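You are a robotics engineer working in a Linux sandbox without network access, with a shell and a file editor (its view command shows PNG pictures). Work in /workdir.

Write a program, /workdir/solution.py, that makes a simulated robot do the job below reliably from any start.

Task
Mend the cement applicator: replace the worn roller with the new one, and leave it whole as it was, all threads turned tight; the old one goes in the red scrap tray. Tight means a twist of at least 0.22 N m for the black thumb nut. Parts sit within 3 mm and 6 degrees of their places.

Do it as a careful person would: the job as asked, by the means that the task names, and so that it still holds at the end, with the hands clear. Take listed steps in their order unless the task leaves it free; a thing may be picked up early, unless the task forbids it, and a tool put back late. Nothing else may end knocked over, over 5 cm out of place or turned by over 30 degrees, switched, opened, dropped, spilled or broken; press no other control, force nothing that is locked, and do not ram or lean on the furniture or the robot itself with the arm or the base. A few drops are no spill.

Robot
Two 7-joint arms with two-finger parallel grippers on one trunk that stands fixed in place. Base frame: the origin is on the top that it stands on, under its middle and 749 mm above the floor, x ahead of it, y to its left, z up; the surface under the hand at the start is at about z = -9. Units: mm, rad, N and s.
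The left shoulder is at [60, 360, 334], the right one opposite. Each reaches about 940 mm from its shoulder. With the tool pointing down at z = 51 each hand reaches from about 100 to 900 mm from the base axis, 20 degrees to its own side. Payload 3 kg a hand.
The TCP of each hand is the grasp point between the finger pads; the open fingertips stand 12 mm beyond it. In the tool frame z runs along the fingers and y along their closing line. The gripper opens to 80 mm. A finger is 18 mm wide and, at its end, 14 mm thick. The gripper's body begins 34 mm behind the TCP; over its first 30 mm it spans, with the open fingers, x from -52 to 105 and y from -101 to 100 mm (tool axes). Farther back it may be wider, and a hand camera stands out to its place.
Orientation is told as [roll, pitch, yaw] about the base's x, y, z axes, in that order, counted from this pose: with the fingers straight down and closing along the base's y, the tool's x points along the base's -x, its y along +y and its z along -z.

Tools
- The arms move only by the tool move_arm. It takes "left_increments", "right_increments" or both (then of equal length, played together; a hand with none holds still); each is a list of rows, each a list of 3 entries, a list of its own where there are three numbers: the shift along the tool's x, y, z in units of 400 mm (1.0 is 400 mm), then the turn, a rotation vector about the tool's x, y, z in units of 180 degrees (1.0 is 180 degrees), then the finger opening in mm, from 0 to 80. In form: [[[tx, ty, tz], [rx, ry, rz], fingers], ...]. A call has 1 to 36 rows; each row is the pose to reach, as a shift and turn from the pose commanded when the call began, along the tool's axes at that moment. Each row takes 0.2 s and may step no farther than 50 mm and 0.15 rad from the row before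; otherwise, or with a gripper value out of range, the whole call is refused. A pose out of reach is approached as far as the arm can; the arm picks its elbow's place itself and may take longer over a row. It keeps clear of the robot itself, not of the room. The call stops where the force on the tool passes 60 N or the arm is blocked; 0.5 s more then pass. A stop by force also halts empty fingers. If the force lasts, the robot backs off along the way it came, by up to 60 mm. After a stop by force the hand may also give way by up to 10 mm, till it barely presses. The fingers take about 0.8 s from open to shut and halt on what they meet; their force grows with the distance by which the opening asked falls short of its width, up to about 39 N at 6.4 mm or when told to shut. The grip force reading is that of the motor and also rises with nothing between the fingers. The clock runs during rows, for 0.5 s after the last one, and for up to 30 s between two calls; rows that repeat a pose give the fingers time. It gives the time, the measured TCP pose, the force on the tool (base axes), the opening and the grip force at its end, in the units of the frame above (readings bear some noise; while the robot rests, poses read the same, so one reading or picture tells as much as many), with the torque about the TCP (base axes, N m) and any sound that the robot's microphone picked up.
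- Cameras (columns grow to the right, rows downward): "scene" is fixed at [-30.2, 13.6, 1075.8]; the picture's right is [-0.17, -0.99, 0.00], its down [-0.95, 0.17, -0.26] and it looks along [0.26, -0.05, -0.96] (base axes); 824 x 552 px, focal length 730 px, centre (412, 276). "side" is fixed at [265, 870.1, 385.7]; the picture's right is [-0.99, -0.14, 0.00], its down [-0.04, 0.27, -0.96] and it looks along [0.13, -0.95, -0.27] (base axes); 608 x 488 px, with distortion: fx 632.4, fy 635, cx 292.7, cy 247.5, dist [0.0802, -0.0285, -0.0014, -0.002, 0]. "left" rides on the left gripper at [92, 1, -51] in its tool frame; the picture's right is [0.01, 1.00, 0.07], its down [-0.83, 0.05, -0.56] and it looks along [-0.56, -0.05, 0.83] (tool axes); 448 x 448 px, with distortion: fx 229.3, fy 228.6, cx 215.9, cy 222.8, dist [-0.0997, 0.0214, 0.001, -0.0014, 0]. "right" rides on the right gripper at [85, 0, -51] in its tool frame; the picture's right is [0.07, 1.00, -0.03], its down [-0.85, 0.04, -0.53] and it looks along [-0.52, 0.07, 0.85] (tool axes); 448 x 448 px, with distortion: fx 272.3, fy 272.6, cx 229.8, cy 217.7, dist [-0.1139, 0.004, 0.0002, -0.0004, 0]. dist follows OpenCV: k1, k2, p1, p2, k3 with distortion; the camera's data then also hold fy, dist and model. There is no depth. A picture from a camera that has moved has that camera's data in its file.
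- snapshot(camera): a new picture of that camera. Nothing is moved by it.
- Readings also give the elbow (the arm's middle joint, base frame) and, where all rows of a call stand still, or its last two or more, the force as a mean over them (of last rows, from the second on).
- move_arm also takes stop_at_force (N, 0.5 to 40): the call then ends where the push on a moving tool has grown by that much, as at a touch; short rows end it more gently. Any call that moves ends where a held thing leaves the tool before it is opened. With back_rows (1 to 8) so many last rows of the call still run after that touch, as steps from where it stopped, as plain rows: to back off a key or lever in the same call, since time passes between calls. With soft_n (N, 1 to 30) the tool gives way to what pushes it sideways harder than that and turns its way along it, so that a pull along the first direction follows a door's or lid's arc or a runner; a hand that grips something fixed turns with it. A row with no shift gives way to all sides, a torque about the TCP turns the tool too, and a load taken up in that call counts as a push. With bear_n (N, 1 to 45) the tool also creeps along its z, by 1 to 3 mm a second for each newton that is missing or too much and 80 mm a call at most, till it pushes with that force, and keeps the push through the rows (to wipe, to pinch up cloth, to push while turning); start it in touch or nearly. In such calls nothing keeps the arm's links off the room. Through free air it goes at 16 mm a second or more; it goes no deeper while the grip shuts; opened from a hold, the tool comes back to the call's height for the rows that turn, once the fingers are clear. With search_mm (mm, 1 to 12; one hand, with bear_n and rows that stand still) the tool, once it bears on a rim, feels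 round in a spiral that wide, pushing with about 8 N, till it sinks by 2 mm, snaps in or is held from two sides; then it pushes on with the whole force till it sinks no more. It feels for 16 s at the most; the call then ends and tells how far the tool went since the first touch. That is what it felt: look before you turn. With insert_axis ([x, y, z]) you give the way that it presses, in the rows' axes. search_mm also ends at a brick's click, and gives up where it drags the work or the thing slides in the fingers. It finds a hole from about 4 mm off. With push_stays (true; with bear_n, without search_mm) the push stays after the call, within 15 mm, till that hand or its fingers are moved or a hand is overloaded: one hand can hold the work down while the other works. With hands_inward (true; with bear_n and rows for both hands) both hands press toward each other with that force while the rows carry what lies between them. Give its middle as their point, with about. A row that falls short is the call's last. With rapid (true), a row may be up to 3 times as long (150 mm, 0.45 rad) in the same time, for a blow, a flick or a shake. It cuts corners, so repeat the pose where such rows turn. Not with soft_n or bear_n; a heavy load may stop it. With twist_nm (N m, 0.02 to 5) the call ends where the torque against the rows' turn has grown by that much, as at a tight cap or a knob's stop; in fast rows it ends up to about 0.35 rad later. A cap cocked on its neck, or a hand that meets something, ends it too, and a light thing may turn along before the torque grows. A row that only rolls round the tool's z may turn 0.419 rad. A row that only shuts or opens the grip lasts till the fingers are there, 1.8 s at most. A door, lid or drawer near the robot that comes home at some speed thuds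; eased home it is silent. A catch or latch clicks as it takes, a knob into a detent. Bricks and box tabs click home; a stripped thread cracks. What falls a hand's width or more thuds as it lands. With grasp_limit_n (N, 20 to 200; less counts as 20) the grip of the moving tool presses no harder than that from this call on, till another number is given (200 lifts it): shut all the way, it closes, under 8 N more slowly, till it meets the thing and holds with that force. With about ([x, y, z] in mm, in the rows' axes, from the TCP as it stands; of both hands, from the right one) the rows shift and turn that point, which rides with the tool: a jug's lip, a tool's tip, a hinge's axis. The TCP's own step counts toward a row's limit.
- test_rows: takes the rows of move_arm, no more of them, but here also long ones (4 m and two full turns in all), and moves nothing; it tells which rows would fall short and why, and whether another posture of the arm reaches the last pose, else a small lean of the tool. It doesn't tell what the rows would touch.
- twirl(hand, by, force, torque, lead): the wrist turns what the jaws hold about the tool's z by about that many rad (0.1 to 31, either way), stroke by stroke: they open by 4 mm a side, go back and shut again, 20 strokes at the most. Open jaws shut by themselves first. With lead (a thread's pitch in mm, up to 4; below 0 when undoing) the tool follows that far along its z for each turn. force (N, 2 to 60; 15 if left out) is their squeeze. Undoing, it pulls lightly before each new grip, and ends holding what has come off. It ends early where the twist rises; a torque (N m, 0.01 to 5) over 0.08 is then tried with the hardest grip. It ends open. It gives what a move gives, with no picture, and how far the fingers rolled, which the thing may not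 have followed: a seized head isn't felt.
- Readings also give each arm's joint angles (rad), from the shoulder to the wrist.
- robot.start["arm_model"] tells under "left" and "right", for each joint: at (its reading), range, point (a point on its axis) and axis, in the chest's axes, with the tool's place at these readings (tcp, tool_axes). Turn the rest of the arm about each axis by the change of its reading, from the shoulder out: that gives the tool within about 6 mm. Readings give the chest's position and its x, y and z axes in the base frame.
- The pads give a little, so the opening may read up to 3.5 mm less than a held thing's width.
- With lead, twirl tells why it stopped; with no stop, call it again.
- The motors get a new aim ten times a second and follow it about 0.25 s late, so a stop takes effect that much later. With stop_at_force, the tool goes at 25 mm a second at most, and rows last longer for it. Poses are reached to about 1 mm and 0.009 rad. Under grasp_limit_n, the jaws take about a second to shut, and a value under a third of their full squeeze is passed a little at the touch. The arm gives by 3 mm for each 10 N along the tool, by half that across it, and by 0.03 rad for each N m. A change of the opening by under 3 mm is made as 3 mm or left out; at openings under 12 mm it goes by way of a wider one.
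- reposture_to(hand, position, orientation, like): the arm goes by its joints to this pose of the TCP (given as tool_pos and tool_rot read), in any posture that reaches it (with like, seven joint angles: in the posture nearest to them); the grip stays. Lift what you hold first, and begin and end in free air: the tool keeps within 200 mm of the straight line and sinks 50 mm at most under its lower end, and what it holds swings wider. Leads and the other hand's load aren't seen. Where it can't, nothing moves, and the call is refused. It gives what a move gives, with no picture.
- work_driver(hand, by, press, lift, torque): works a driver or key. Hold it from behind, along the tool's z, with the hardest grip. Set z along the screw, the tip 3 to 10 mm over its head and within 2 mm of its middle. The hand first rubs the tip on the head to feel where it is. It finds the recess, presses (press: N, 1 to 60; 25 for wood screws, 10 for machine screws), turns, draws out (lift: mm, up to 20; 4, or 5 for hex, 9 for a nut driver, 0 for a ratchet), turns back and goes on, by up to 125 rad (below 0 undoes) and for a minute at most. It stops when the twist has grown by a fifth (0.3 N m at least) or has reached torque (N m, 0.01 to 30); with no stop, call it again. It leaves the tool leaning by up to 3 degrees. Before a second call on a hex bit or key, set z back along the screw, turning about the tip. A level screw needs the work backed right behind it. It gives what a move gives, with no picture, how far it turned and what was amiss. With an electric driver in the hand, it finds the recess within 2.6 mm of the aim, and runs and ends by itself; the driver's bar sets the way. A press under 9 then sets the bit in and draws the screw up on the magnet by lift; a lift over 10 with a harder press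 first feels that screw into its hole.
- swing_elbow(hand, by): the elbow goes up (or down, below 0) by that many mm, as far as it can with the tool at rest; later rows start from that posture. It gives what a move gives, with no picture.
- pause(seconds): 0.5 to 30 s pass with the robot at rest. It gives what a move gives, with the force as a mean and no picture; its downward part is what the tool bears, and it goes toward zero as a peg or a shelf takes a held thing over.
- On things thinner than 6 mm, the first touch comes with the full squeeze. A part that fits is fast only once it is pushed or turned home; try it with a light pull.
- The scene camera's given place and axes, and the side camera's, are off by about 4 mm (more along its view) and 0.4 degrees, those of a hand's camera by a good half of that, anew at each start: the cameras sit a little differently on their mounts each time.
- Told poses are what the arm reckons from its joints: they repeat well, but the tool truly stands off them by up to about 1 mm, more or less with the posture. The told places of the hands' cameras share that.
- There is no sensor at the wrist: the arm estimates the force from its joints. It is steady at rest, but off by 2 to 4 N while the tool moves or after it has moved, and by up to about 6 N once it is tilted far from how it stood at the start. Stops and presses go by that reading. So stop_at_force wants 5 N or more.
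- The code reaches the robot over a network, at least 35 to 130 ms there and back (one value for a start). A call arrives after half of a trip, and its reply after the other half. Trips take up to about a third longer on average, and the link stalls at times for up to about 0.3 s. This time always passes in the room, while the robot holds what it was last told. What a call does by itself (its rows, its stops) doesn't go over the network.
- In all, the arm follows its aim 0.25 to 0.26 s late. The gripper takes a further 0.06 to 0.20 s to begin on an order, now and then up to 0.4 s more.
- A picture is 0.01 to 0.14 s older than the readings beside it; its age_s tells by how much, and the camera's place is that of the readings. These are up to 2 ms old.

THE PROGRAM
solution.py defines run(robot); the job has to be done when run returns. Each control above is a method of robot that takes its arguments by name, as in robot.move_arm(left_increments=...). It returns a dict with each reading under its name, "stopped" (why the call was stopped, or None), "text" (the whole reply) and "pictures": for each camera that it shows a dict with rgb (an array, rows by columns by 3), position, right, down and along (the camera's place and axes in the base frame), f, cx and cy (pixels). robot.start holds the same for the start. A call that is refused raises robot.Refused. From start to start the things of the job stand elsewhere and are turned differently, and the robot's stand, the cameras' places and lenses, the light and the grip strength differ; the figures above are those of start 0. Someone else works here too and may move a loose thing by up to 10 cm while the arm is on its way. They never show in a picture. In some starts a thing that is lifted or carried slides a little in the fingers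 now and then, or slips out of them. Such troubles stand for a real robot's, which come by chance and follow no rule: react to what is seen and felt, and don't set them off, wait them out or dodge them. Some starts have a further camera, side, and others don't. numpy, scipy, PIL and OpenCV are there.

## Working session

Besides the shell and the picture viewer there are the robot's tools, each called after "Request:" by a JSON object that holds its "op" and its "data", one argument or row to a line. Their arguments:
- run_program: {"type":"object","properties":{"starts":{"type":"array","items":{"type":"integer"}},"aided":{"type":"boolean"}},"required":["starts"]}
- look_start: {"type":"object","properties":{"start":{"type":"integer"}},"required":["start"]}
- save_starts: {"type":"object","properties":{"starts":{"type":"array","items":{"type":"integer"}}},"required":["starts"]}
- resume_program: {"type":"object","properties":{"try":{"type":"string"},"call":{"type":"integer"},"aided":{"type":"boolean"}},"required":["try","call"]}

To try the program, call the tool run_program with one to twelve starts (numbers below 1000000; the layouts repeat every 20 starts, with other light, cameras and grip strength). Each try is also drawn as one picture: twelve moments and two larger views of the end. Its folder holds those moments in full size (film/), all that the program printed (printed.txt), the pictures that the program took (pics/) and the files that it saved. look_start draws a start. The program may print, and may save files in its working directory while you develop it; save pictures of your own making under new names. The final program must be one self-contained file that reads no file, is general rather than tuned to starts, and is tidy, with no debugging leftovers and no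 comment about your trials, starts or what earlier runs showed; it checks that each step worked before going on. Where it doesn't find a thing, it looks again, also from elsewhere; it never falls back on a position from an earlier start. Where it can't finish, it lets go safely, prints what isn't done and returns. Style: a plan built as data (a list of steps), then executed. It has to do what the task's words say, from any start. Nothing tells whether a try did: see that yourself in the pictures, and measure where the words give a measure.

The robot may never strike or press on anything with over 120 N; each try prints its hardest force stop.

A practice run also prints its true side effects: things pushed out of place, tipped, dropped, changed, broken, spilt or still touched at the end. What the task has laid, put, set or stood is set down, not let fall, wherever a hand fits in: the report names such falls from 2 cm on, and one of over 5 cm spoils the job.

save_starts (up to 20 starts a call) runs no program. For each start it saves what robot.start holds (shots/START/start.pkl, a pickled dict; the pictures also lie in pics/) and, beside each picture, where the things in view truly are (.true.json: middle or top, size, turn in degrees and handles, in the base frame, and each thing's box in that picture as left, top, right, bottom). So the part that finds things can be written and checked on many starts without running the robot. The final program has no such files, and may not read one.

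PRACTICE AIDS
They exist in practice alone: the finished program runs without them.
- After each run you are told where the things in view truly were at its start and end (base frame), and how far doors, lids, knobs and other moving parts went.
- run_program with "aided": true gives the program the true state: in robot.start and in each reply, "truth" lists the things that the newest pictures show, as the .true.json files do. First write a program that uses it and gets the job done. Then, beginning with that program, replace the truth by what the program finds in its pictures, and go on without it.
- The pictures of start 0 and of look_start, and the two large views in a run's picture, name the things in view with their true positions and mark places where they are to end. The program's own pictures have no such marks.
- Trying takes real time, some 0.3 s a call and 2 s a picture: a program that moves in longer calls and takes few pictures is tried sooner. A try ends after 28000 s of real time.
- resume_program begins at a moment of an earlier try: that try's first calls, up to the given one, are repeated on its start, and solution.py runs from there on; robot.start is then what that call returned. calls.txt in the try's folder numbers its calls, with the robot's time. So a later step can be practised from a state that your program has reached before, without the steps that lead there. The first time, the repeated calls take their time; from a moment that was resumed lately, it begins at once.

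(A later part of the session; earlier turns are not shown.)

```bash
cd /workdir && cat src/a_head.py src/b_shapes.py src/c_vision.py
```

```text
"""Replace the worn roller of the cement applicator.

The hand cameras are calibrated on the applicator itself.  Every part is found by its colour
and measured by fitting a solid model to the edges in the picture: where it lies, again in
the fingers, and once more in its new place.  Poses are 4 x 4 matrices; units are mm and rad.
"""
import functools
import itertools
import math

import cv2
import numpy as np
from scipy import ndimage
from scipy.spatial.transform import Rotation

HANDS = ("left", "right")
SIDE = {"left": 1.0, "right": -1.0}


class Trouble(Exception):
    """A step did not come out as it should."""


# ---------------------------------------------------------------- poses

def shift(x=0.0, y=0.0, z=0.0):
    pose = np.eye(4)
    pose[:3, 3] = x, y, z
    return pose


def turn(x=0.0, y=0.0, z=0.0):
    pose = np.eye(4)
    pose[:3, :3] = cv2.Rodrigues(np.array([x, y, z], float))[0]
    return pose


def nudge(six):
    return shift(*six[:3]) @ turn(*six[3:6])


def inverse(pose):
    return np.linalg.inv(pose)


def apply(pose, points):
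    return np.asarray(points, float) @ pose[:3, :3].T + pose[:3, 3]


def place_of(pose):
    return pose[:3, 3].copy()


def rotation_of(pose):
    return Rotation.from_matrix(pose[:3, :3]).as_rotvec()


def heading_of(pose):
    return math.atan2(pose[1, 0], pose[0, 0])


def wrap(angle):
    return (angle + math.pi) % (2 * math.pi) - math.pi


def length(vector):
    return float(np.linalg.norm(vector))


def remoteness(first, second):
    """How far two poses are apart, a radian counting as 80 mm."""
    way = inverse(first) @ second
    return max(length(place_of(way)), 80 * length(rotation_of(way)))


DOWN = turn(y=math.pi)


def tool_pose(point, yaw, pitch=0.0):
    return shift(*point) @ turn(z=yaw) @ turn(y=pitch) @ DOWN


# ---------------------------------------------------------------- solid models

class Prism:
    """A convex outline (anticlockwise) drawn out from `low` to `high` along the z of `pose`."""

    def __init__(self, outline, low, high, pose=np.eye(4), holes=()):
        outline = np.asarray(outline, float)
        sides = np.roll(outline, -1, axis=0) - outline
        spans = np.linalg.norm(sides, axis=1)
        normals = np.c_[sides[:, 1] / spans, -sides[:, 0] / spans, np.zeros(len(spans))]
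        up = np.array([0.0, 0.0, 1.0])
        ends = np.cumsum(spans)
        edges = []
        for z, face in ((low, -up), (high, up)):
            for way in np.arange(0.7, ends[-1], 2.0):
                k = np.searchsorted(ends, way)
                along = sides[k] / spans[k]
                x, y = outline[k] + sides[k] - along * (ends[k] - way)
                edges.append([x, y, z, *along, 0, *face, *normals[k], 1])
            for (x, y, radius), (c, s) in itertools.product(holes, circle(1.0, 16)):
                edges.append([x + radius * c, y + radius * s, z, -s, c, 0, *face, *face, 1])
        for k, z in itertools.product(range(len(outline)), np.arange(low + 1, high, 2.0)):
            sharp = normals[k] @ normals[k - 1] < 0.5
            edges.append([*outline[k], z, *up, *normals[k - 1], *normals[k], sharp])
        edges = np.array(edges)
        axes = pose[:3, :3].T
        self.points = apply(pose, edges[:, :3])
        self.tangents = edges[:, 3:6] @ axes
        self.faces = edges[:, 6:9] @ axes, edges[:, 9:12] @ axes
        self.sharp = edges[:, 12] > 0
        self.corners = apply(pose, [[*xy, z] for z in (low, high) for xy in outline])
        self.normals = np.vstack([normals, -up, up]) @ axes
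        on_faces = np.vstack([self.corners[:len(outline)], self.corners[[0, -1]]])
        self.offsets = np.sum(self.normals * on_faces, axis=1)

    def edges_seen_from(self, eye):
        first, second = (np.sum(face * (eye - self.points), axis=1) > 0 for face in self.faces)
        seen = np.where(self.sharp, first | second, first ^ second)
        return self.points[seen], self.tangents[seen]

    def hides(self, points, eye):
        depth = points @ self.normals.T - self.offsets + 0.3
        rate = (eye - points) @ self.normals.T + 1e-9
        crossing = -depth / rate
        enters = np.where(rate < 0, crossing, 0.0).max(axis=1, initial=0.0)
        leaves = np.where(rate > 0, crossing, 1.0).min(axis=1, initial=1.0)
        return enters < leaves

    def gap_to(self, points):
        return (points @ self.normals.T - self.offsets).max(axis=1)


def circle(radius, count=32):
    angles = (np.arange(count) + 0.5) * 2 * math.pi / count
    return radius * np.c_[np.cos(angles), np.sin(angles)]


def oblong(x0, x1, y0, y1, radius=0.0):
    corners = np.array([[x1 - radius, y1 - radius], [x0 + radius, y1 - radius],
                        [x0 + radius, y0 + radius], [x1 - radius, y0 + radius]])
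    return np.repeat(corners, 4, axis=0) + circle(radius, 16) if radius else corners


def box(x0, x1, y0, y1, z0, z1):
    return Prism(oblong(x0, x1, y0, y1), z0, z1)


def resize(factor):
    return np.diag([factor, factor, factor, 1.0])


# A shape is a list of prisms, and a body is a pair of a shape and its pose.  The applicator's
# frame lies on the bench under the roller's middle: x to the studs, y along the roller.
BEARING_Y, STUD_X, AXLE_Z, BEARING_TOP, CAP_TOP, STUD_TOP = 74.3, 23.8, 57.3, 64.3, 78.1, 89.0
TRAY_FLOOR, TRAY_RIM = 4.0, 40.0
ALONG_X = turn(y=math.pi / 2)
NUT = [Prism(circle(14.55), -2.5, 9.5, holes=[(0, 0, 4.05)]), Prism(circle(8.5), -9.5, -2.5)]
CAP = [Prism(oblong(-37.6, 37.6, -11.85, 11.85, 4.0), -6.7, 6.7,
             holes=[(-STUD_X, 0, 4.45), (STUD_X, 0, 4.45)])]
ROLLER = [Prism(circle(21.9), -59.5, 59.5, ALONG_X), Prism(circle(5.9, 16), -94, 94, ALONG_X)]
FRAME = [box(-60, 134, -119, 119, 0, 8),
         box(-37.6, 37.6, BEARING_Y - 12, BEARING_Y + 12, 8, BEARING_TOP),
         box(-37.6, 37.6, -BEARING_Y - 12, 12 - BEARING_Y, 8, BEARING_TOP),
         box(-44, -41, -62, 62, 8, 35), box(41, 44, -62, 62, 8, 35),
         box(67, 127, -80, 80, 8, 64)]
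STUDS = [Prism(circle(4.5, 8), BEARING_TOP, STUD_TOP, shift(STUD_X, side * BEARING_Y))
         for side in (1, -1)]
HULL = [box(-40, 130, -100, 100, 0, 99)]
SHEET = [Prism(oblong(0, 322, -210, 210), -0.5, 0, turn(y=-0.96))]
LEAFLET = [Prism([(0, 0), (193, 0), (187, 266)], -230, 230, turn(x=math.pi / 2))]
TIN = [Prism(circle(56), 0, 128)]
STAND = [Prism(circle(56, 16), 0, 20), Prism(circle(46, 16), 20, 300),      # the robot's own
         *(Prism(circle(72, 16), 0, 140, shift(60, y)) for y in (-360, 360)),
         *(box(-40, 158, y - 97, y + 97, -2, 0) for y in (-360, 360))]
FINGER = [Prism([(-12, 0), (5, 0), (5, 16), (-12, 13)], -9, 9, ALONG_X),
          Prism([(3, 6), (34, 12), (34, 27), (18, 27), (3, 16)], -11, 11, ALONG_X)]
PALM = [box(-30, 25, -102, 102, -112, -34), Prism(circle(48, 8), -240, -105)]
FITTINGS = [box(55, 110, -22, 22, -92, -38), box(-52, -30, -22, 22, -110, -48)]


def gripper(tool, opening):
    finger = shift(y=opening / 2)
    return [(FINGER, tool @ finger), (FINGER, tool @ turn(z=math.pi) @ finger), (PALM, tool)]


@functools.lru_cache
def gripper_skin(opening):
    """Points on the hand's outside, in the tool's frame."""
    fingers = [apply(pose, prism.points[::3])
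               for shape, pose in gripper(np.eye(4), opening)[:2] for prism in shape]
    return np.vstack([*fingers, grid(-30, 25, -102, 102, 11, -34), grid(55, 110, -22, 22, 11, -38),
                      *(prism.points[::10] for prism in PALM + FITTINGS),
                      *(prism.corners for prism in PALM + FITTINGS)])


@functools.lru_cache
def gripper_sweep(opening):
    """Those points, with more for the hand's way in and for the fingertips' way as they shut."""
    skin = gripper_skin(opening)
    return np.vstack([skin, skin[::3] - [0, 0, 70], grid(-8, 8, -opening / 2, opening / 2, 2, 10)])


def tray_walls(halves):
    x, y = halves
    return [box(*sides, -TRAY_RIM, 0) for sides in (
        (-x, x, y - 4, y), (-x, x, -y, 4 - y), (x - 4, x, -y, y), (-x, 4 - x, -y, y))]


def gap_between(points, bodies):
    return min((prism.gap_to(apply(inverse(pose), points)).min()
                for shape, pose in bodies for prism in shape), default=math.inf)


# ---------------------------------------------------------------- pictures

def grid(x0, x1, y0, y1, pitch, height=0.0):
    x, y = np.mgrid[x0:x1 + 1e-6:pitch, y0:y1 + 1e-6:pitch]
    return np.c_[x.ravel(), y.ravel(), np.full(x.size, height)]


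CELL = 2.5
MAP = grid(-50, 800, -700, 700, CELL).reshape(round(850 / CELL) + 1, -1, 3)


class View:
    """One picture with its camera.  `screens` are the bodies known to stand in the view."""

    def __init__(self, picture, eye=np.eye(4), screens=(), tint=None):
        axes = np.array([picture[key] for key in ("right", "down", "along")], float).T
        self.told = shift(*picture["position"])
        self.told[:3, :3] = Rotation.from_matrix(axes).as_matrix()
        self.pose = self.told @ eye
        self.focal = np.array([picture["f"], picture.get("fy", picture["f"])])
        self.centre = np.array([picture["cx"], picture["cy"]]) - 0.5
        self.lens = np.array(picture.get("dist", np.zeros(5)), float)
        self.rgb = cv2.GaussianBlur(np.asarray(picture["rgb"], np.float32), (0, 0), 0.7)
        self.size = np.array(self.rgb.shape[1::-1])
        self.screens = list(screens)
        self.masks = {}
        self.tint = self.bench_colour() if tint is None else tint

    def project(self, points):
        """Pixels of the points, and which of them lie in the picture."""
        local = (np.asarray(points, float) - self.pose[:3, 3]) @ self.pose[:3, :3]
        flat = local[:, :2] / np.maximum(local[:, 2:], 1.0)
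        x, y = flat.T
        r2 = np.minimum(x * x + y * y, 2.6)
        k1, k2, p1, p2, k3 = self.lens
        bent = flat * (1 + r2 * (k1 + r2 * (k2 + r2 * k3)))[:, None]
        bent += (r2 < 2.6)[:, None] * np.c_[2 * p1 * x * y + p2 * (r2 + 2 * x * x),
                                            p1 * (r2 + 2 * y * y) + 2 * p2 * x * y]
        pixels = bent * self.focal + self.centre
        inside = np.all((pixels > 2) & (pixels < self.size - 3), axis=1)
        return pixels, inside & (local[:, 2] > 10) & (r2 < 2.6)

    def on_plane(self, pixels, height):
        """Where the pixels' rays meet the level plane at `height`."""
        bent = (np.asarray(pixels, float).reshape(-1, 1, 2) - self.centre) / self.focal
        flat = cv2.undistortPoints(bent, np.eye(3), self.lens).reshape(-1, 2)
        rays = np.c_[flat, np.ones(len(flat))] @ self.pose[:3, :3].T
        return self.pose[:3, 3] + rays * (height - self.pose[2, 3]) / np.minimum(rays[:, 2:], -0.02)

    def hidden(self, points, bodies=()):
        hidden = np.zeros(len(points), bool)
        for shape, pose in [*self.screens, *bodies]:
            local = apply(inverse(pose), np.vstack([points, self.pose[:3, 3]]))
            for prism in shape:
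                hidden |= prism.hides(local[:-1], local[-1])
        return hidden

    def sample(self, image, points, bodies=()):
        """The image's values at the points, and which of the points are in plain sight."""
        values, inside = self.values_at(image, points)
        return values, inside & ~self.hidden(points, bodies)

    def values_at(self, image, points):
        pixels, inside = self.project(points)
        columns, rows = np.clip(np.rint(pixels), 0, self.size - 1).astype(int).T
        return image[rows, columns], inside

    def silhouette(self, bodies, margin):
        """The pixels that the bodies cover, with a margin of so many more."""
        image = np.zeros(self.rgb.shape[:2], np.uint8)
        for shape, pose in bodies:
            for pixels, inside in (self.project(apply(pose, prism.points)) for prism in shape):
                if inside.sum() > 2:
                    cv2.fillConvexPoly(image, cv2.convexHull(np.int32(pixels[inside])), 1)
        return cv2.dilate(image, np.ones((2 * margin + 1, 2 * margin + 1))) > 0

    def changed_since(self, earlier):
        """The pixels that differ from a view taken earlier from much the same place."""
        pixels = np.indices(self.rgb.shape[:2])[::-1].reshape(2, -1).T
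        then = earlier.project(self.on_plane(pixels, 20))[0].reshape(*self.rgb.shape[:2], 2)
        old = np.log(cv2.remap(earlier.rgb, then.astype(np.float32), None, cv2.INTER_LINEAR,
                               borderMode=cv2.BORDER_REPLICATE) + 12)
        new = np.log(self.rgb + 12)
        new -= np.median(new - old, axis=(0, 1))
        near = np.ones((3, 3))
        changed = np.maximum(new - cv2.dilate(old, near), cv2.erode(old, near) - new).max(axis=2)
        return cv2.dilate(cv2.medianBlur(changed, 3), near) > 0.17

    def bench_colour(self):
        colours, seen = self.sample(self.rgb, grid(100, 500, -500, 500, 10))
        return np.median(colours[seen], axis=0)

    def mask(self, colour):
        if colour not in self.masks:
            self.masks[colour] = self.pixels_in(colour)
        return self.masks[colour]

    def pixels_in(self, colour):
        """The pixels of a colour, judged against the bench's own; "bench" is the bare bench."""
        rgb = self.rgb / self.tint + 0.02
        warm, yellow = np.log(rgb[..., 0] / rgb[..., 1]), np.log(rgb[..., 1] / rgb[..., 2])
        light = rgb.mean(axis=2)
        if colour == "orange":
            glaring = (self.rgb[..., 0] > 250) & (self.rgb[..., 2] < 242) & (yellow > 0.04)
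            return (yellow > 0.18) & (warm + yellow > 0.33) & (yellow > 0.5 * warm) | glaring
        if colour == "red":
            return (warm > 0.3) & (yellow < 0.45 * warm) | (warm > 0.85)
        if colour == "blue":
            return (warm < -0.25) & (yellow < -0.2)
        if colour == "black":
            around = cv2.morphologyEx(np.minimum(light, 1.0), cv2.MORPH_CLOSE, np.ones((71, 71)))
            return (light < 0.8 * around) & (np.abs(warm - 0.04) < 0.11) & (yellow < 0.07)
        if colour == "smooth":
            blurred = cv2.GaussianBlur(np.log(rgb), (0, 0), 1.0)
            return cv2.morphologyEx(blurred, cv2.MORPH_GRADIENT, np.ones((3, 3))).max(axis=2) < 0.09
        return (np.hypot(warm, yellow) < 0.14) & self.mask("smooth") & (np.abs(light - 1) < 0.5)

    def from_above(self, image, height):
        """An image laid out over MAP, as if all that it shows lay at `height`."""
        values, seen = self.sample(image, MAP.reshape(-1, 3) + [0, 0, height])
        return (values * seen).reshape(MAP.shape[:2]).astype(np.float32)

    def find_edges(self, pixels, normals, reach):
        """How far along each normal the nearest clear edge lies, and whether there is one."""
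        steps = np.arange(-reach - 1.5, reach + 1.6, 0.5)
        tangents = normals[:, ::-1] * [1, -1]
        across = pixels[:, None] + steps[None, :, None] * normals[:, None]
        profile = np.mean([cv2.remap(self.rgb, (across + k * tangents[:, None]).astype(np.float32),
                                     None, cv2.INTER_LINEAR, borderMode=cv2.BORDER_REPLICATE)
                           for k in (-1.2, 0, 1.2)], axis=0)
        slope = np.linalg.norm(profile[:, 2:] - profile[:, :-2], axis=2)
        before, here, after = slope[:, :-2], slope[:, 1:-1], slope[:, 2:]
        contrast = here / (profile[:, 2:-2].mean(axis=2) + 60)
        offsets = steps[2:-2] + 0.25 * (after - before) / np.maximum(2 * here - before - after, 1e-3)
        peaks = (here >= before) & (here > after) & (contrast > 0.04)
        merit = peaks * np.minimum(contrast, 0.25) * np.exp(-(steps[2:-2] / reach) ** 2)
        best = np.arange(len(pixels)), merit.argmax(axis=1)
        return offsets[best], merit[best] > 0


def match_edges(view, bodies, others, reach):
    """Pair the visible edge points of the bodies with edges in the picture."""
    owners, points, world, ahead = [], [], [], []
    for number, (shape, pose) in enumerate(bodies):
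        for prism in shape:
            local, tangents = prism.edges_seen_from(apply(inverse(pose), view.pose[:3, 3]))
            owners += [number] * len(local)
            points.append(local)
            world.append(apply(pose, local))
            ahead.append(apply(pose, local + 0.2 * tangents))
    owners, points, world = np.array(owners, int), np.vstack(points), np.vstack(world)
    pixels, seen = view.project(world)
    seen &= ~view.hidden(world, [*bodies, *others])
    along = (view.project(np.vstack(ahead))[0] - pixels)[seen]
    normals = along[:, ::-1] * [1, -1] / (np.linalg.norm(along, axis=1, keepdims=True) + 1e-9)
    if not seen.any():
        return owners[seen], points[seen], normals, np.zeros(0), 0
    offsets, found = view.find_edges(pixels[seen], normals, reach)
    levels = np.sum(pixels[seen] * normals, axis=1) + offsets
    return owners[seen][found], points[seen][found], normals[found], levels[found], seen.sum()


def fit_edges(views, model, spread, others=(), reaches=(7, 5, 3.5, 2.5, 1.5), start=None):
    """Fit `model`, which turns numbers near zero (give or take `spread`) into bodies and may
    also move the cameras.  Gives the numbers and the share of model edges found in place."""
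    spread = np.asarray(spread, float)
    values = np.zeros(len(spread)) if start is None else np.asarray(start, float) / spread

    def misses(values):
        poses = np.array([pose for _, pose in model(values * spread)])
        result = []
        for view, (owners, points, normals, levels, _) in zip(views, matches):
            world = np.einsum("nij,nj->ni", poses[owners, :3, :3], points) + poses[owners, :3, 3]
            result.append(np.sum(view.project(world)[0] * normals, axis=1) - levels)
        return np.concatenate(result)

    for reach in reaches:
        bodies = model(values * spread)
        matches = [match_edges(view, bodies, others, reach) for view in views]
        miss = misses(values)
        slopes = np.array([misses(values + step) - miss
                           for step in 1e-3 * np.eye(len(values))]) / 1e-3
        for _ in range(5):
            weighted = slopes / (1 + (miss / (0.3 * reach)) ** 2)
            step = -np.linalg.solve(weighted @ slopes.T + np.eye(len(values)),
                                    weighted @ miss + values)
            values, miss = values + step, miss + step @ slopes
    expected = sum(match[4] for match in matches)
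    return values * spread, np.sum(np.abs(misses(values)) < 1.0) / max(expected, 40)


def outline_from_above(bodies, cells):
    """The bodies' shadow on a square of map cells round the origin."""
    image = np.zeros((2 * cells + 1, 2 * cells + 1), np.uint8)
    for shape, pose in bodies:
        for prism in shape:
            corners = (apply(pose, prism.corners)[:, 1::-1] / CELL + cells) * 16
            cv2.fillConvexPoly(image, cv2.convexHull(corners.astype(np.int32)), 1, shift=4)
    return image


def likeness(layout, bodies, cells):
    """For each map cell, how much better the bodies' shadow is filled than its surroundings."""
    inside = outline_from_above(bodies, cells)
    ring = cv2.dilate(inside, np.ones((9, 9))) - cv2.dilate(inside, np.ones((3, 3)))
    return cv2.filter2D(layout, -1, inside / inside.sum() - ring / ring.sum(),
                        borderType=cv2.BORDER_CONSTANT)


def peaks_of(scores, least):
    """(score, layer, place) of the best spots in a stack of maps, the best first."""
    best = scores.max(axis=0)
    cells = np.argwhere((best == ndimage.maximum_filter(best, 11)) & (best > least))
    peaks = []
    for row, column in sorted(cells.tolist(), key=lambda cell: -best[tuple(cell)]):
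        if all(length(MAP[row, column] - place) > 15 for _, _, place in peaks):
            peaks.append((best[row, column], scores[:, row, column].argmax(), MAP[row, column]))
    return peaks


def block(corner, cells, pitch):
    return np.indices(cells).reshape(3, -1).T * pitch + corner


def agreement(clues, points, bodies):
    """From 0 to 1, how well the (view, mask) clues agree that each point is filled."""
    hits = np.array([np.logical_and(*view.values_at(mask, points)) for view, mask in clues])
    some = hits.any(axis=0)
    seen = np.array([view.sample(mask, points[some], bodies)[1] for view, mask in clues])
    ayes, noes = np.sum(seen & hits[:, some], axis=0), np.sum(seen & ~hits[:, some], axis=0)
    filled = np.zeros(len(points), np.float32)
    filled[some] = ayes / (ayes + 4 * noes + 1)
    return filled


class Clutter:
    """The room round a point that the views cannot show to be empty or a known body."""

    PITCH, CELLS = 6.0, (52, 52, 24)

    def __init__(self, views, bodies, middle, floor):
        self.corner = np.array([middle[0] - 156, middle[1] - 156, floor + 4])
        points = block(self.corner, self.CELLS, self.PITCH)
        shown, empty = np.zeros((2, len(points)), bool)
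        for view in views:
            plain = view.mask("bench") | view.silhouette(bodies, 4)
            values, seen = view.sample(plain, points, bodies)
            shown |= seen
            empty |= seen & values
        self.filled = np.pad((shown & ~empty).reshape(self.CELLS), 1)

    def count(self, points):
        cells = np.rint((points - self.corner) / self.PITCH).astype(int) + 1
        return int(self.filled[tuple(np.clip(cells, 0, np.add(self.CELLS, 1)).T)].sum())
```

```bash
cd /workdir && cat src/c_w_parts.py
```

```text
# ---------------------------------------------------------------- parts

NUT_GRIP = 6.5          # height of the grasp point over a nut's middle
NUT_TRAVEL = 8.5        # how far a nut on its stud's tip is over its seat


class Part:
    """A part: its looks, the hand that suits it, its seat in the applicator, and where it is."""

    def __init__(self, name, shape, colour, hand, seat):
        self.name, self.shape, self.colour, self.hand, self.seat = name, shape, colour, hand, seat
        self.coloured = shape[:1] if shape is ROLLER else shape
        self.pose = None        # where it last lay, in the base frame, with the applicator's scale
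        self.in_hand = None     # in the tool's frame, while it is held
        self.state = "lost"     # "lost", "loose", "held", "seated" or "threaded"
        self.last_hand = hand   # the hand that last set out for it
        self.bad_grasps = []    # the grasps tried in vain since it was last held

    def corners(self, pose):
        return apply(pose, np.vstack([prism.corners for prism in self.shape]))

    def skin(self):
        return apply(self.pose, np.vstack([prism.points[::3] for prism in self.shape]))

    def width(self, in_hand):
        return np.ptp(self.corners(in_hand)[:, 1])

    def resting(self, attitude, point):
        """The pose in that attitude with the middle over the point and the lowest corner at it."""
        attitude = shift(*-place_of(attitude)) @ attitude
        return shift(*point) @ shift(z=-self.corners(attitude)[:, 2].min()) @ attitude


def make_parts():
    axle = shift(z=AXLE_Z) @ turn(z=math.pi / 2)
    parts = [Part("worn roller", ROLLER, "orange", "right", axle),
             Part("new roller", ROLLER, "blue", "left", axle)]
    for name, side in SIDE.items():
        y = side * BEARING_Y
        parts.append(Part(f"{name} cap", CAP, "orange", name, shift(0, y, CAP_TOP - 6.7)))
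        parts.append(Part(f"{name} nut", NUT, "black", name, shift(STUD_X, y, CAP_TOP + 9.6)))
    return {part.name: part for part in parts}


def rigid(pose):
    return pose @ resize(1 / length(pose[:3, 0]))


def moved(pose, six):
    """The pose shifted, and turned about its own origin, along the axes it is given in."""
    return shift(*place_of(pose)) @ nudge(six) @ shift(*-place_of(pose)) @ pose


def level(part, pose, up=(0, 0, 1)):
    """Of the poses in which the part looks the same, that with its z most nearly `up`."""
    _, y, z = np.asarray(up) @ pose[:3, :3]
    if part.shape is ROLLER:
        return pose @ turn(x=math.atan2(-y, z))
    return pose @ turn(x=math.pi) if part.shape is CAP and z < 0 else pose


def apart(part, first, second):
    """Distance and angle between two poses of a part, leaving out turns that do not show."""
    cosines = np.sum(rigid(first)[:3, :3] * rigid(second)[:3, :3], axis=0)
    cosine = (cosines[2] if part.shape is NUT else
              abs(cosines[0]) if part.shape is ROLLER else np.abs(cosines).min())
    return length(place_of(first) - place_of(second)), math.acos(np.clip(cosine, -1, 1))


def tilt_of(part, pose):
    """How far the part is from lying the way it does on the applicator."""
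    return math.acos(np.clip(rigid(level(part, pose))[2, 2], -1, 1))


def is_held_flatwise(part, in_hand):
    """Whether the part is a cap that the fingers hold by its top and bottom."""
    return part.shape is CAP and abs(in_hand[1, 2]) > abs(in_hand[1, 1])


def as_gripped(part, in_hand):
    """The part's pose in the hand once the closing fingers have centred and squared it."""
    axes = rigid(in_hand)[:3, :3]
    x, y, z = axes[1]
    across = ((x, y, 0) if part.shape is NUT else (0, y, z) if part.shape is ROLLER else
              (0, y, 0) if abs(y) > abs(z) else (0, 0, z))
    return moved(in_hand, [0, -in_hand[1, 3], 0, *np.cross(axes @ across, (0, 1, 0))])


FREE = (8, 8, 8, 0.2, 0.2, 0.2)
LYING = (4, 4, 0.05, 0.001, 0.001, 0.1)
GRIPPED = (3, 1, 3, 0.002, 0.1, 0.01)
ON_STUD = (0.1, 0.1, 4, 0.001, 0.001, 0.001)


def fit_part(views, part, guess, spread, others, axes=np.eye(4)):
    """The part's pose near the guess, and a mark from 0 to 1 for how well it shows there.
    `spread` tells how far it may be shifted and turned along `axes`."""
    def posed(six):
        return axes @ moved(inverse(axes) @ guess, six)

    six, support = fit_edges(views, lambda six: [(part.shape, posed(six))], spread, others)
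    pose = posed(six)
    inner = apply(pose, part.shape[0].points[::7] * [0.8, 0.7, 0.7])
    shown = np.concatenate([values[seen] for values, seen in
                            (view.sample(view.mask(part.colour), inner, others) for view in views)])
    return pose, support * min(1.0, 2.0 * shown.sum() / max(len(shown), 1))


def attitudes_of(part):
    """A choice of the ways in which the part may lie, lean or stand."""
    if part.shape is NUT:
        return [np.eye(4), turn(y=math.pi)] + [turn(z=k * math.pi / 4) @ turn(y=tilt)
                                               for tilt in (0.9, 1.57, 2.2) for k in range(8)]
    pitches, rolls = (((0, 0.2, 0.45), (0,)) if part.shape is ROLLER else
                      ((0, 0.35, 0.7, 1.1, 1.57), (0, 0.8, 1.57, -0.8)))
    return [turn(z=k * math.pi / 12) @ turn(y=pitch) @ turn(x=roll) for pitch in pitches
            for roll in rolls for k in range(12 if pitch in (0, 1.57) else 24)]


def clue(view, part, where=True):
    """The view with the pixels that may show the part."""
    mask = np.uint8(view.mask(part.colour) & where)
    return view, cv2.morphologyEx(mask, cv2.MORPH_CLOSE, np.ones((7, 7))) > 0


def likely_places(clues, part, frame, others):
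    """Some points over the bench where the clues show something, the likeliest first."""
    cells = 121, 209, 19
    points = block([-20, -624, frame[2, 3] + 4], cells, 6.0)
    filled = ndimage.gaussian_filter(agreement(clues, points, others).reshape(cells),
                                     3.0 if part.shape is ROLLER else 1.5, mode="constant").ravel()
    borne = (points[:, 2] < frame[2, 3] + 45) | (HULL[0].gap_to(apply(inverse(frame), points)) < 10)
    chosen = borne & (filled > 0.05)
    points, filled, places = points[chosen], filled[chosen], []
    doubt = np.linalg.norm(points - place_of(frame), axis=1) / 300 - np.log(filled)
    while len(places) < 4 and np.isfinite(doubt).any():
        places.append(points[doubt.argmin()])
        away = np.linalg.norm((points - places[-1])[:, :2], axis=1)
        doubt += np.where(away < 42, np.inf, 0.7 * np.exp(-(away / 120) ** 2))
    return places


def rough_poses(clues, part, point, frame, others):
    """The poses near the point in which the part best fills what the clues show."""
    size, reach, cells = resize(length(frame[:3, 0])), length(part.shape[0].corners[0]), 64
    pitch = (1.6 * reach + 25) / (cells / 2)
    points = block(point - pitch * cells / 2, [cells] * 3, pitch)
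    filled = agreement(clues, points, others) * (points[:, 2] > frame[2, 3])
    filled = filled.reshape([cells] * 3)
    gaps = np.min([prism.gap_to(points - point) for prism in part.coloured], axis=0)
    inside, shell = (np.random.default_rng(0).permutation(points[chosen] - point)[:120]
                     for chosen in (gaps < -1, np.abs(gaps - 2 * pitch) < pitch))
    thick = ndimage.gaussian_filter(filled, 1.5).ravel()
    thick *= np.linalg.norm(points - point, axis=1) < 0.6 * reach + 20
    middles = points[np.argsort(-thick)[:1500:3]]
    found = []
    for attitude in attitudes_of(part):
        def share(probes):
            there = (middles[:, None] + apply(attitude @ size, probes) - points[0]) / pitch
            return filled[tuple(np.clip(np.rint(there).astype(int), 0, cells - 1).T)].mean(axis=0)

        scores = share(inside) - share(shell)
        found.append((scores.max(), shift(*middles[scores.argmax()]) @ attitude @ size))
    return [pose for _, pose in sorted(found, key=lambda entry: -entry[0])[:26]]


def overlap(clues, part, pose):
    """From 0 to 1, how well the part's outline matches the patches of the clues."""
    body, shares = [(part.coloured, pose)], []
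    for view, mask in clues:
        outline = view.silhouette(body, 0)
        patch = mask & view.silhouette(body, 10)
        shares.append(np.sum(outline & patch) / max(np.sum(outline | patch), 1))
    return np.mean(shares)


def come_to_rest(part, pose, floor):
    """The pose made to lie or stand quite square on the bench, if it nearly does; else None."""
    upright = rigid(level(part, pose))[:3, :3]
    axis = upright[:, np.abs(upright[2]).argmax()]
    squared = moved(pose, [0, 0, 0, *np.cross(axis, [0, 0, np.sign(axis[2])])])
    rested = part.resting(squared, (*pose[:2, 3], floor))
    return rested if abs(axis[2]) > 0.98 and abs(rested[2, 3] - pose[2, 3]) < 4 else None


def fit_fallen(clues, part, guesses, floor, others):
    """(pose, mark) of a part that may lie any way up or lean on something, the likeliest first."""
    def best_of(guesses, spread=FREE, bonus=0.0):
        for guess in guesses:
            pose, mark = fit_part([view for view, _ in clues], part, guess, spread, others)
            fits.append((mark + overlap(clues, part, pose) + bonus, pose, mark))
        fits.sort(key=lambda fit: -fit[0])
        return [pose for _, pose, _ in fits[:4]]

    fits = []
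    best = best_of(guesses)
    for jump in (9, 5):
        guesses = [shift(*way) @ pose for pose in best[::3] for way in jump * np.r_[np.eye(3), -np.eye(3)]]
        if part.shape is NUT:
            guesses += [pose @ shift(z=7) @ turn(x=math.pi) for pose in best]
        best = best_of(guesses + best)
    rested = [come_to_rest(part, pose, floor) for pose in best]
    best_of([pose for pose in rested if pose is not None], LYING, 0.07)
    return [(pose, mark) for _, pose, mark in fits]


def applicator_sightings(view, parts):
    """Rough frames of whatever looks like the assembled applicator, the likeliest first."""
    fitted = [part for part in parts.values() if part.name != "new roller"]
    layouts = {"orange": view.from_above(view.mask("orange"), 65),
               "black": view.from_above(view.mask("black"), 88)}
    turns = [turn(z=yaw) @ resize(scale)
             for yaw in np.arange(-0.7, 0.71, 0.05) for scale in (0.94, 1.0, 1.06)]
    scores = np.array([
        sum(likeness(layout, [(part.shape[:1], frame @ part.seat) for part in fitted
                              if part.colour == colour], 48) for colour, layout in layouts.items())
        for frame in turns])
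    found = []
    for score, layer, (x, y, _) in peaks_of(scores, 0.5)[:4]:
        guess = shift(x, y, -4) @ turns[layer]

        def frame_of(values):
            return guess @ shift(*values[:3]) @ turn(z=values[3]) @ resize(1 + values[4])

        values, support = fit_edges(
            [view], lambda values: [(FRAME[:1], frame_of(values))]
            + [(part.shape, frame_of(values) @ part.seat) for part in fitted],
            (6, 6, 0.5, 0.05, 0.04), [(FRAME[1:], guess)])
        found.append((score * support, frame_of(values)))
    return sorted(found, key=lambda sighting: -sighting[0])


def fit_applicator(views, parts, guess, eye_spread):
    """Fit the assembled applicator and the camera's seat on the hand to the views.
    Gives the frame, the camera's correction, the parts' poses and the edges' support."""
    def solution(values):
        frame = guess @ shift(*values[6:9]) @ turn(z=values[9]) @ resize(1 + values[10])
        play = {"left nut": shift(z=values[11]), "right nut": shift(z=values[12]),
                "worn roller": shift(values[13], values[14]),
                "left cap": np.eye(4), "right cap": np.eye(4)}
        return frame, nudge(values[:6]), {name: frame @ parts[name].seat @ play[name]
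                                          for name in play}

    def model(values):
        _, eye, poses = solution(values)
        for view in views:
            view.pose = view.told @ eye
        return [(parts[name].shape[:1], pose) for name, pose in poses.items()]

    spread = [eye_spread] * 3 + [eye_spread / 600] * 3 + [5, 5, 5, 0.03, 0.03, 1, 1, 1, 0.5]
    values, support = fit_edges(views, model, spread, [(FRAME[1:3], guess)],
                                reaches=(12, 10, 8, 6, 5, 4, 3, 2.5, 2, 1.5, 1.5))
    return *solution(values), support


def tray_in(view, floor):
    """The tray's frame (x along it, at the rim) and its half sizes, or None if it is not seen."""
    rim = floor + TRAY_RIM
    layout = cv2.morphologyEx(view.from_above(view.mask("red"), rim).astype(np.uint8),
                              cv2.MORPH_OPEN, np.ones((3, 3)))
    labels, count = ndimage.label(layout)
    if not count:
        return None
    cells = MAP[labels == 1 + np.bincount(labels.ravel())[1:].argmax()]
    (x, y), sizes, degrees = cv2.minAreaRect(cells[:, :2].astype(np.float32))
    if min(sizes) < 60:
        return None
    yaw = math.radians(degrees + (90 if sizes[1] > sizes[0] else 0))
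    return shift(x, y, rim) @ turn(z=yaw), np.array([max(sizes), min(sizes)]) / 2


def leaflet_in(views, frame):
    """The pose of the leaflet's foot, a long bright edge beyond the applicator, and its support."""
    layout = np.zeros(MAP.shape[:2], np.float32)
    for view in views:
        light = view.from_above(view.rgb.mean(axis=2), frame[2, 3])
        rise = np.roll(light, -2, axis=0) / (np.roll(light, 2, axis=0) + 1)
        layout[(rise > 1.13) & (rise < 1.9) & (MAP[..., 0] > frame[0, 3] + 40)] = 1
    yaws = np.arange(-0.6, 0.61, 0.02)
    lines = [outline_from_above([([box(0, 1, -210, 210, 0, 1)], turn(z=yaw))], 90) for yaw in yaws]
    peaks = peaks_of(np.array([cv2.filter2D(layout, -1, line / line.sum()) for line in lines]), 0.3)
    best = None, 0.0
    for (_, layer, (x, y, _)), along in itertools.product(peaks[:4], range(-60, 61, 20)):
        def pose_of(values):
            return (shift(x, y, frame[2, 3]) @ turn(z=yaws[layer] + values[2])
                    @ shift(values[0], along + values[1]) @ resize(1 + values[3]))

        values, support = fit_edges(views, lambda values: [(SHEET, pose_of(values))],
                                    (5, 20, 0.02, 0.06), reaches=(14, 10, 7, 4, 2.5, 1.5))
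        if support > best[1]:
            best = pose_of(values), support
    return best


def tin_in(views, floor, others):
    """The pose of the tin, which shows by little but its round rim, and its support."""
    layout = np.mean([view.from_above(~(view.mask("smooth") | view.silhouette(others, 4)), floor + 128)
                      for view in views], axis=0)
    rim = cv2.circle(np.zeros((51, 51), np.float32), (25, 25), round(56 / CELL), 1, 2)
    lid = cv2.circle(np.zeros((51, 51), np.float32), (25, 25), round(36 / CELL), 1, -1)
    roundness = cv2.filter2D(layout, -1, rim / rim.sum() - lid / lid.sum())
    best = None, 0.0
    for _, _, (x, y, _) in peaks_of(roundness[None], 0.1)[:8]:
        def pose_of(values):
            return shift(x + values[0], y + values[1], floor) @ np.diag([*1 + values[[2, 2, 3]], 1])

        values, support = fit_edges(views, lambda values: [(TIN, pose_of(values))],
                                    (8, 8, 0.04, 0.04), reaches=(10, 8, 6, 4, 2.5, 1.5))
        if support > best[1] and gap_between([[x, y, floor + 20]], others) > 60:
            best = pose_of(values), support
    return best


PITCHES = (-0.37, 0.9)  # how far the hand can lean at the bench, towards its camera and away
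LEANS = (0, 0.15, -0.15, 0.3, -0.3, 0.42, -0.42)


def unrest(part, pose):
    """How far the part is from lying right, if it is let go in this pose."""
    tilt = tilt_of(part, pose)
    return 6 * tilt if tilt < 0.45 else 5 + abs(tilt - 1.3) if tilt < 1.92 else 12 - tilt


def ways_to_lay(part, in_hand):
    """(unrest, lean of the tool) for the ways to set down a part that is held like this."""
    if is_held_flatwise(part, in_hand):
        return [(awkward, turn(x=roll) @ lean) for roll in (0.5, -0.5)
                for awkward, lean in ways_to_lay(part, in_hand @ turn(x=math.pi / 2))]
    x, _, z = level(part, DOWN @ in_hand)[:3, 2]
    leans = [turn(y=pitch) @ DOWN for pitch in (np.clip(-math.atan2(x, z), *PITCHES), 0, *PITCHES)]
    ways = [(unrest(part, lean @ in_hand), lean) for lean in leans]
    return [way for way in ways if way[0] < min(other[0] for other in ways) + 0.3]


def cap_grasps(part, base, scale):
    """Across its width, best at an end; or across its thickness, to lay it down anew."""
    end = 19 * scale + 10.5
    across_width = [(base @ turn(x=side), 6.7 * scale + 1.5, place)
                    for side in (0, math.pi) for place in ((0, end), (1, -end), (2, 0))]
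    across_thickness = [(base @ turn(x=side * math.pi / 2), 11.85 * scale + 4, place)
                        for side in (1, -1) for place in ((4, 0), (5, 25), (5, -25))]
    for (face, high, (awkward, along)), yaw, pitch, roll in itertools.product(
            across_width + across_thickness, (0, math.pi), (*LEANS, 0.8, -0.8, 1.2, -1.2),
            (0, 0.25, -0.25, 0.5, -0.5)):
        yield (awkward + 2 * abs(pitch) + 3 * abs(roll), face @ turn(z=yaw) @ shift(along)
               @ turn(x=roll) @ turn(y=pitch) @ shift(z=high + 2 * bool(pitch or roll)) @ DOWN)


def nut_grasps(part, base, scale):
    """Across its head, best over the middle."""
    x, y, z = apply(part.pose, [0, 0, 3.5])
    z = max(z + NUT_GRIP - 3.5 * scale, part.corners(part.pose)[:, 2].min() + 15.5)
    slant = math.atan2(base[1, 2], base[0, 2])
    for k, pitch, (aside, higher) in itertools.product(
            range(12), (0, 0.2, -0.2, 0.45, 0.7, *PITCHES), ((0, 0), (0, 5), (6, 3), (-6, 3))):
        tool = tool_pose((x, y, z + abs(pitch)), slant + k * math.pi / 6, pitch)
        askew = abs(tool[:3, 1] @ base[:3, 2])
        if askew < 0.55:
            yield 8 * askew + 0.3 * (abs(aside) + higher), tool @ shift(aside, 0, -higher)


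def grasps_of(part):
    """(awkwardness, tool pose) for the ways to take the part where it is."""
    base, scale = rigid(level(part, part.pose)), length(part.pose[:3, 0])
    if part.shape is ROLLER:
        for yaw, along, roll, pitch, high in itertools.product(
                (0, math.pi), (0, 15, -15, 30, -30, 44, -44), LEANS, LEANS, (4, 8)):
            yield (abs(along) / 60 + 2 * abs(roll) + 3 * abs(pitch) + (high - 4) / 12,
                   base @ turn(z=yaw) @ shift(along * scale) @ turn(x=roll) @ turn(y=pitch)
                   @ shift(z=high) @ DOWN)
        return
    for awkward, tool in (cap_grasps if part.shape is CAP else nut_grasps)(part, base, scale):
        if tool[2, 2] < -0.55:
            ways = ways_to_lay(part, as_gripped(part, inverse(tool) @ part.pose))
            yield awkward + min(way[0] for way in ways) + 2 * math.acos(min(-tool[2, 2], 1)), tool


def touches_of(part):
    """(awkwardness, tool pose) for the ways to put the shut fingertips on top of the part."""
    skin = part.skin()
    for along in (0,) if part.shape is NUT else (0, 15, -15, 30, -30):
        x, y, _ = apply(part.pose, [along, 0, 0])
        top = skin[np.hypot(skin[:, 0] - x, skin[:, 1] - y) < 16, 2].max()
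        for k, pitch in itertools.product(range(12), (0, 0.3, -0.3, 0.6, 0.9)):
            tool = tool_pose((x, y, top + 8 * abs(pitch)), k * math.pi / 6, pitch)
            yield 3 * abs(pitch) + abs(along) / 15, tool @ shift(z=-12)


def ways_out(part, bodies, clutter, shoulders):
    """Level shifts that would give the part room, and the fingers round it; the best first."""
    skin, ways = part.skin(), []
    halo = np.vstack([skin[::4] + [x, y, 0] for x, y in circle(18, 6)])
    hands = [apply(tool, gripper_sweep(round(part.width(inverse(tool) @ part.pose)) + 13)[::4])
             for _, tool in sorted(grasps_of(part), key=lambda grasp: grasp[0])[:40:4]]
    touching = min(gap_between(skin, bodies), 0)
    for angle in np.arange(0, math.tau, math.pi / 12):
        if part.shape is ROLLER and abs(math.sin(angle)) > 0.3:
            continue
        direction, toil, stops = turn(z=heading_of(part.pose) + angle)[:3, 0], 0.0, []
        for way in np.outer(np.arange(8, 130, 8), direction):
            gap = gap_between(skin + way, bodies)
            if gap < touching - 2.5:
                break
            toil += 0.25 + 5 * clutter.count(skin + way) / len(skin)
            room = min(gap, 40) / 8 + min(max(gap_between(hand + way, bodies) for hand in hands), 8)
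            reach = min(length((place_of(part.pose) + way)[:2] - place) for place in shoulders)
            stops.append((toil - room + 10 * clutter.count(halo + way) / len(halo)
                          + max(260 - reach, reach - 550, 0) / 15, way))
        if stops[2:]:
            ways.append(min(stops[2:], key=lambda stop: stop[0]))
    return [way for _, way in sorted(ways, key=lambda stop: stop[0])]


def turns_alike(part):
    """The turns about the upright after which the part sits just as well."""
    count = 12 if part.shape is NUT else 2
    return [turn(z=2 * math.pi * k / count) for k in range(count)]
```

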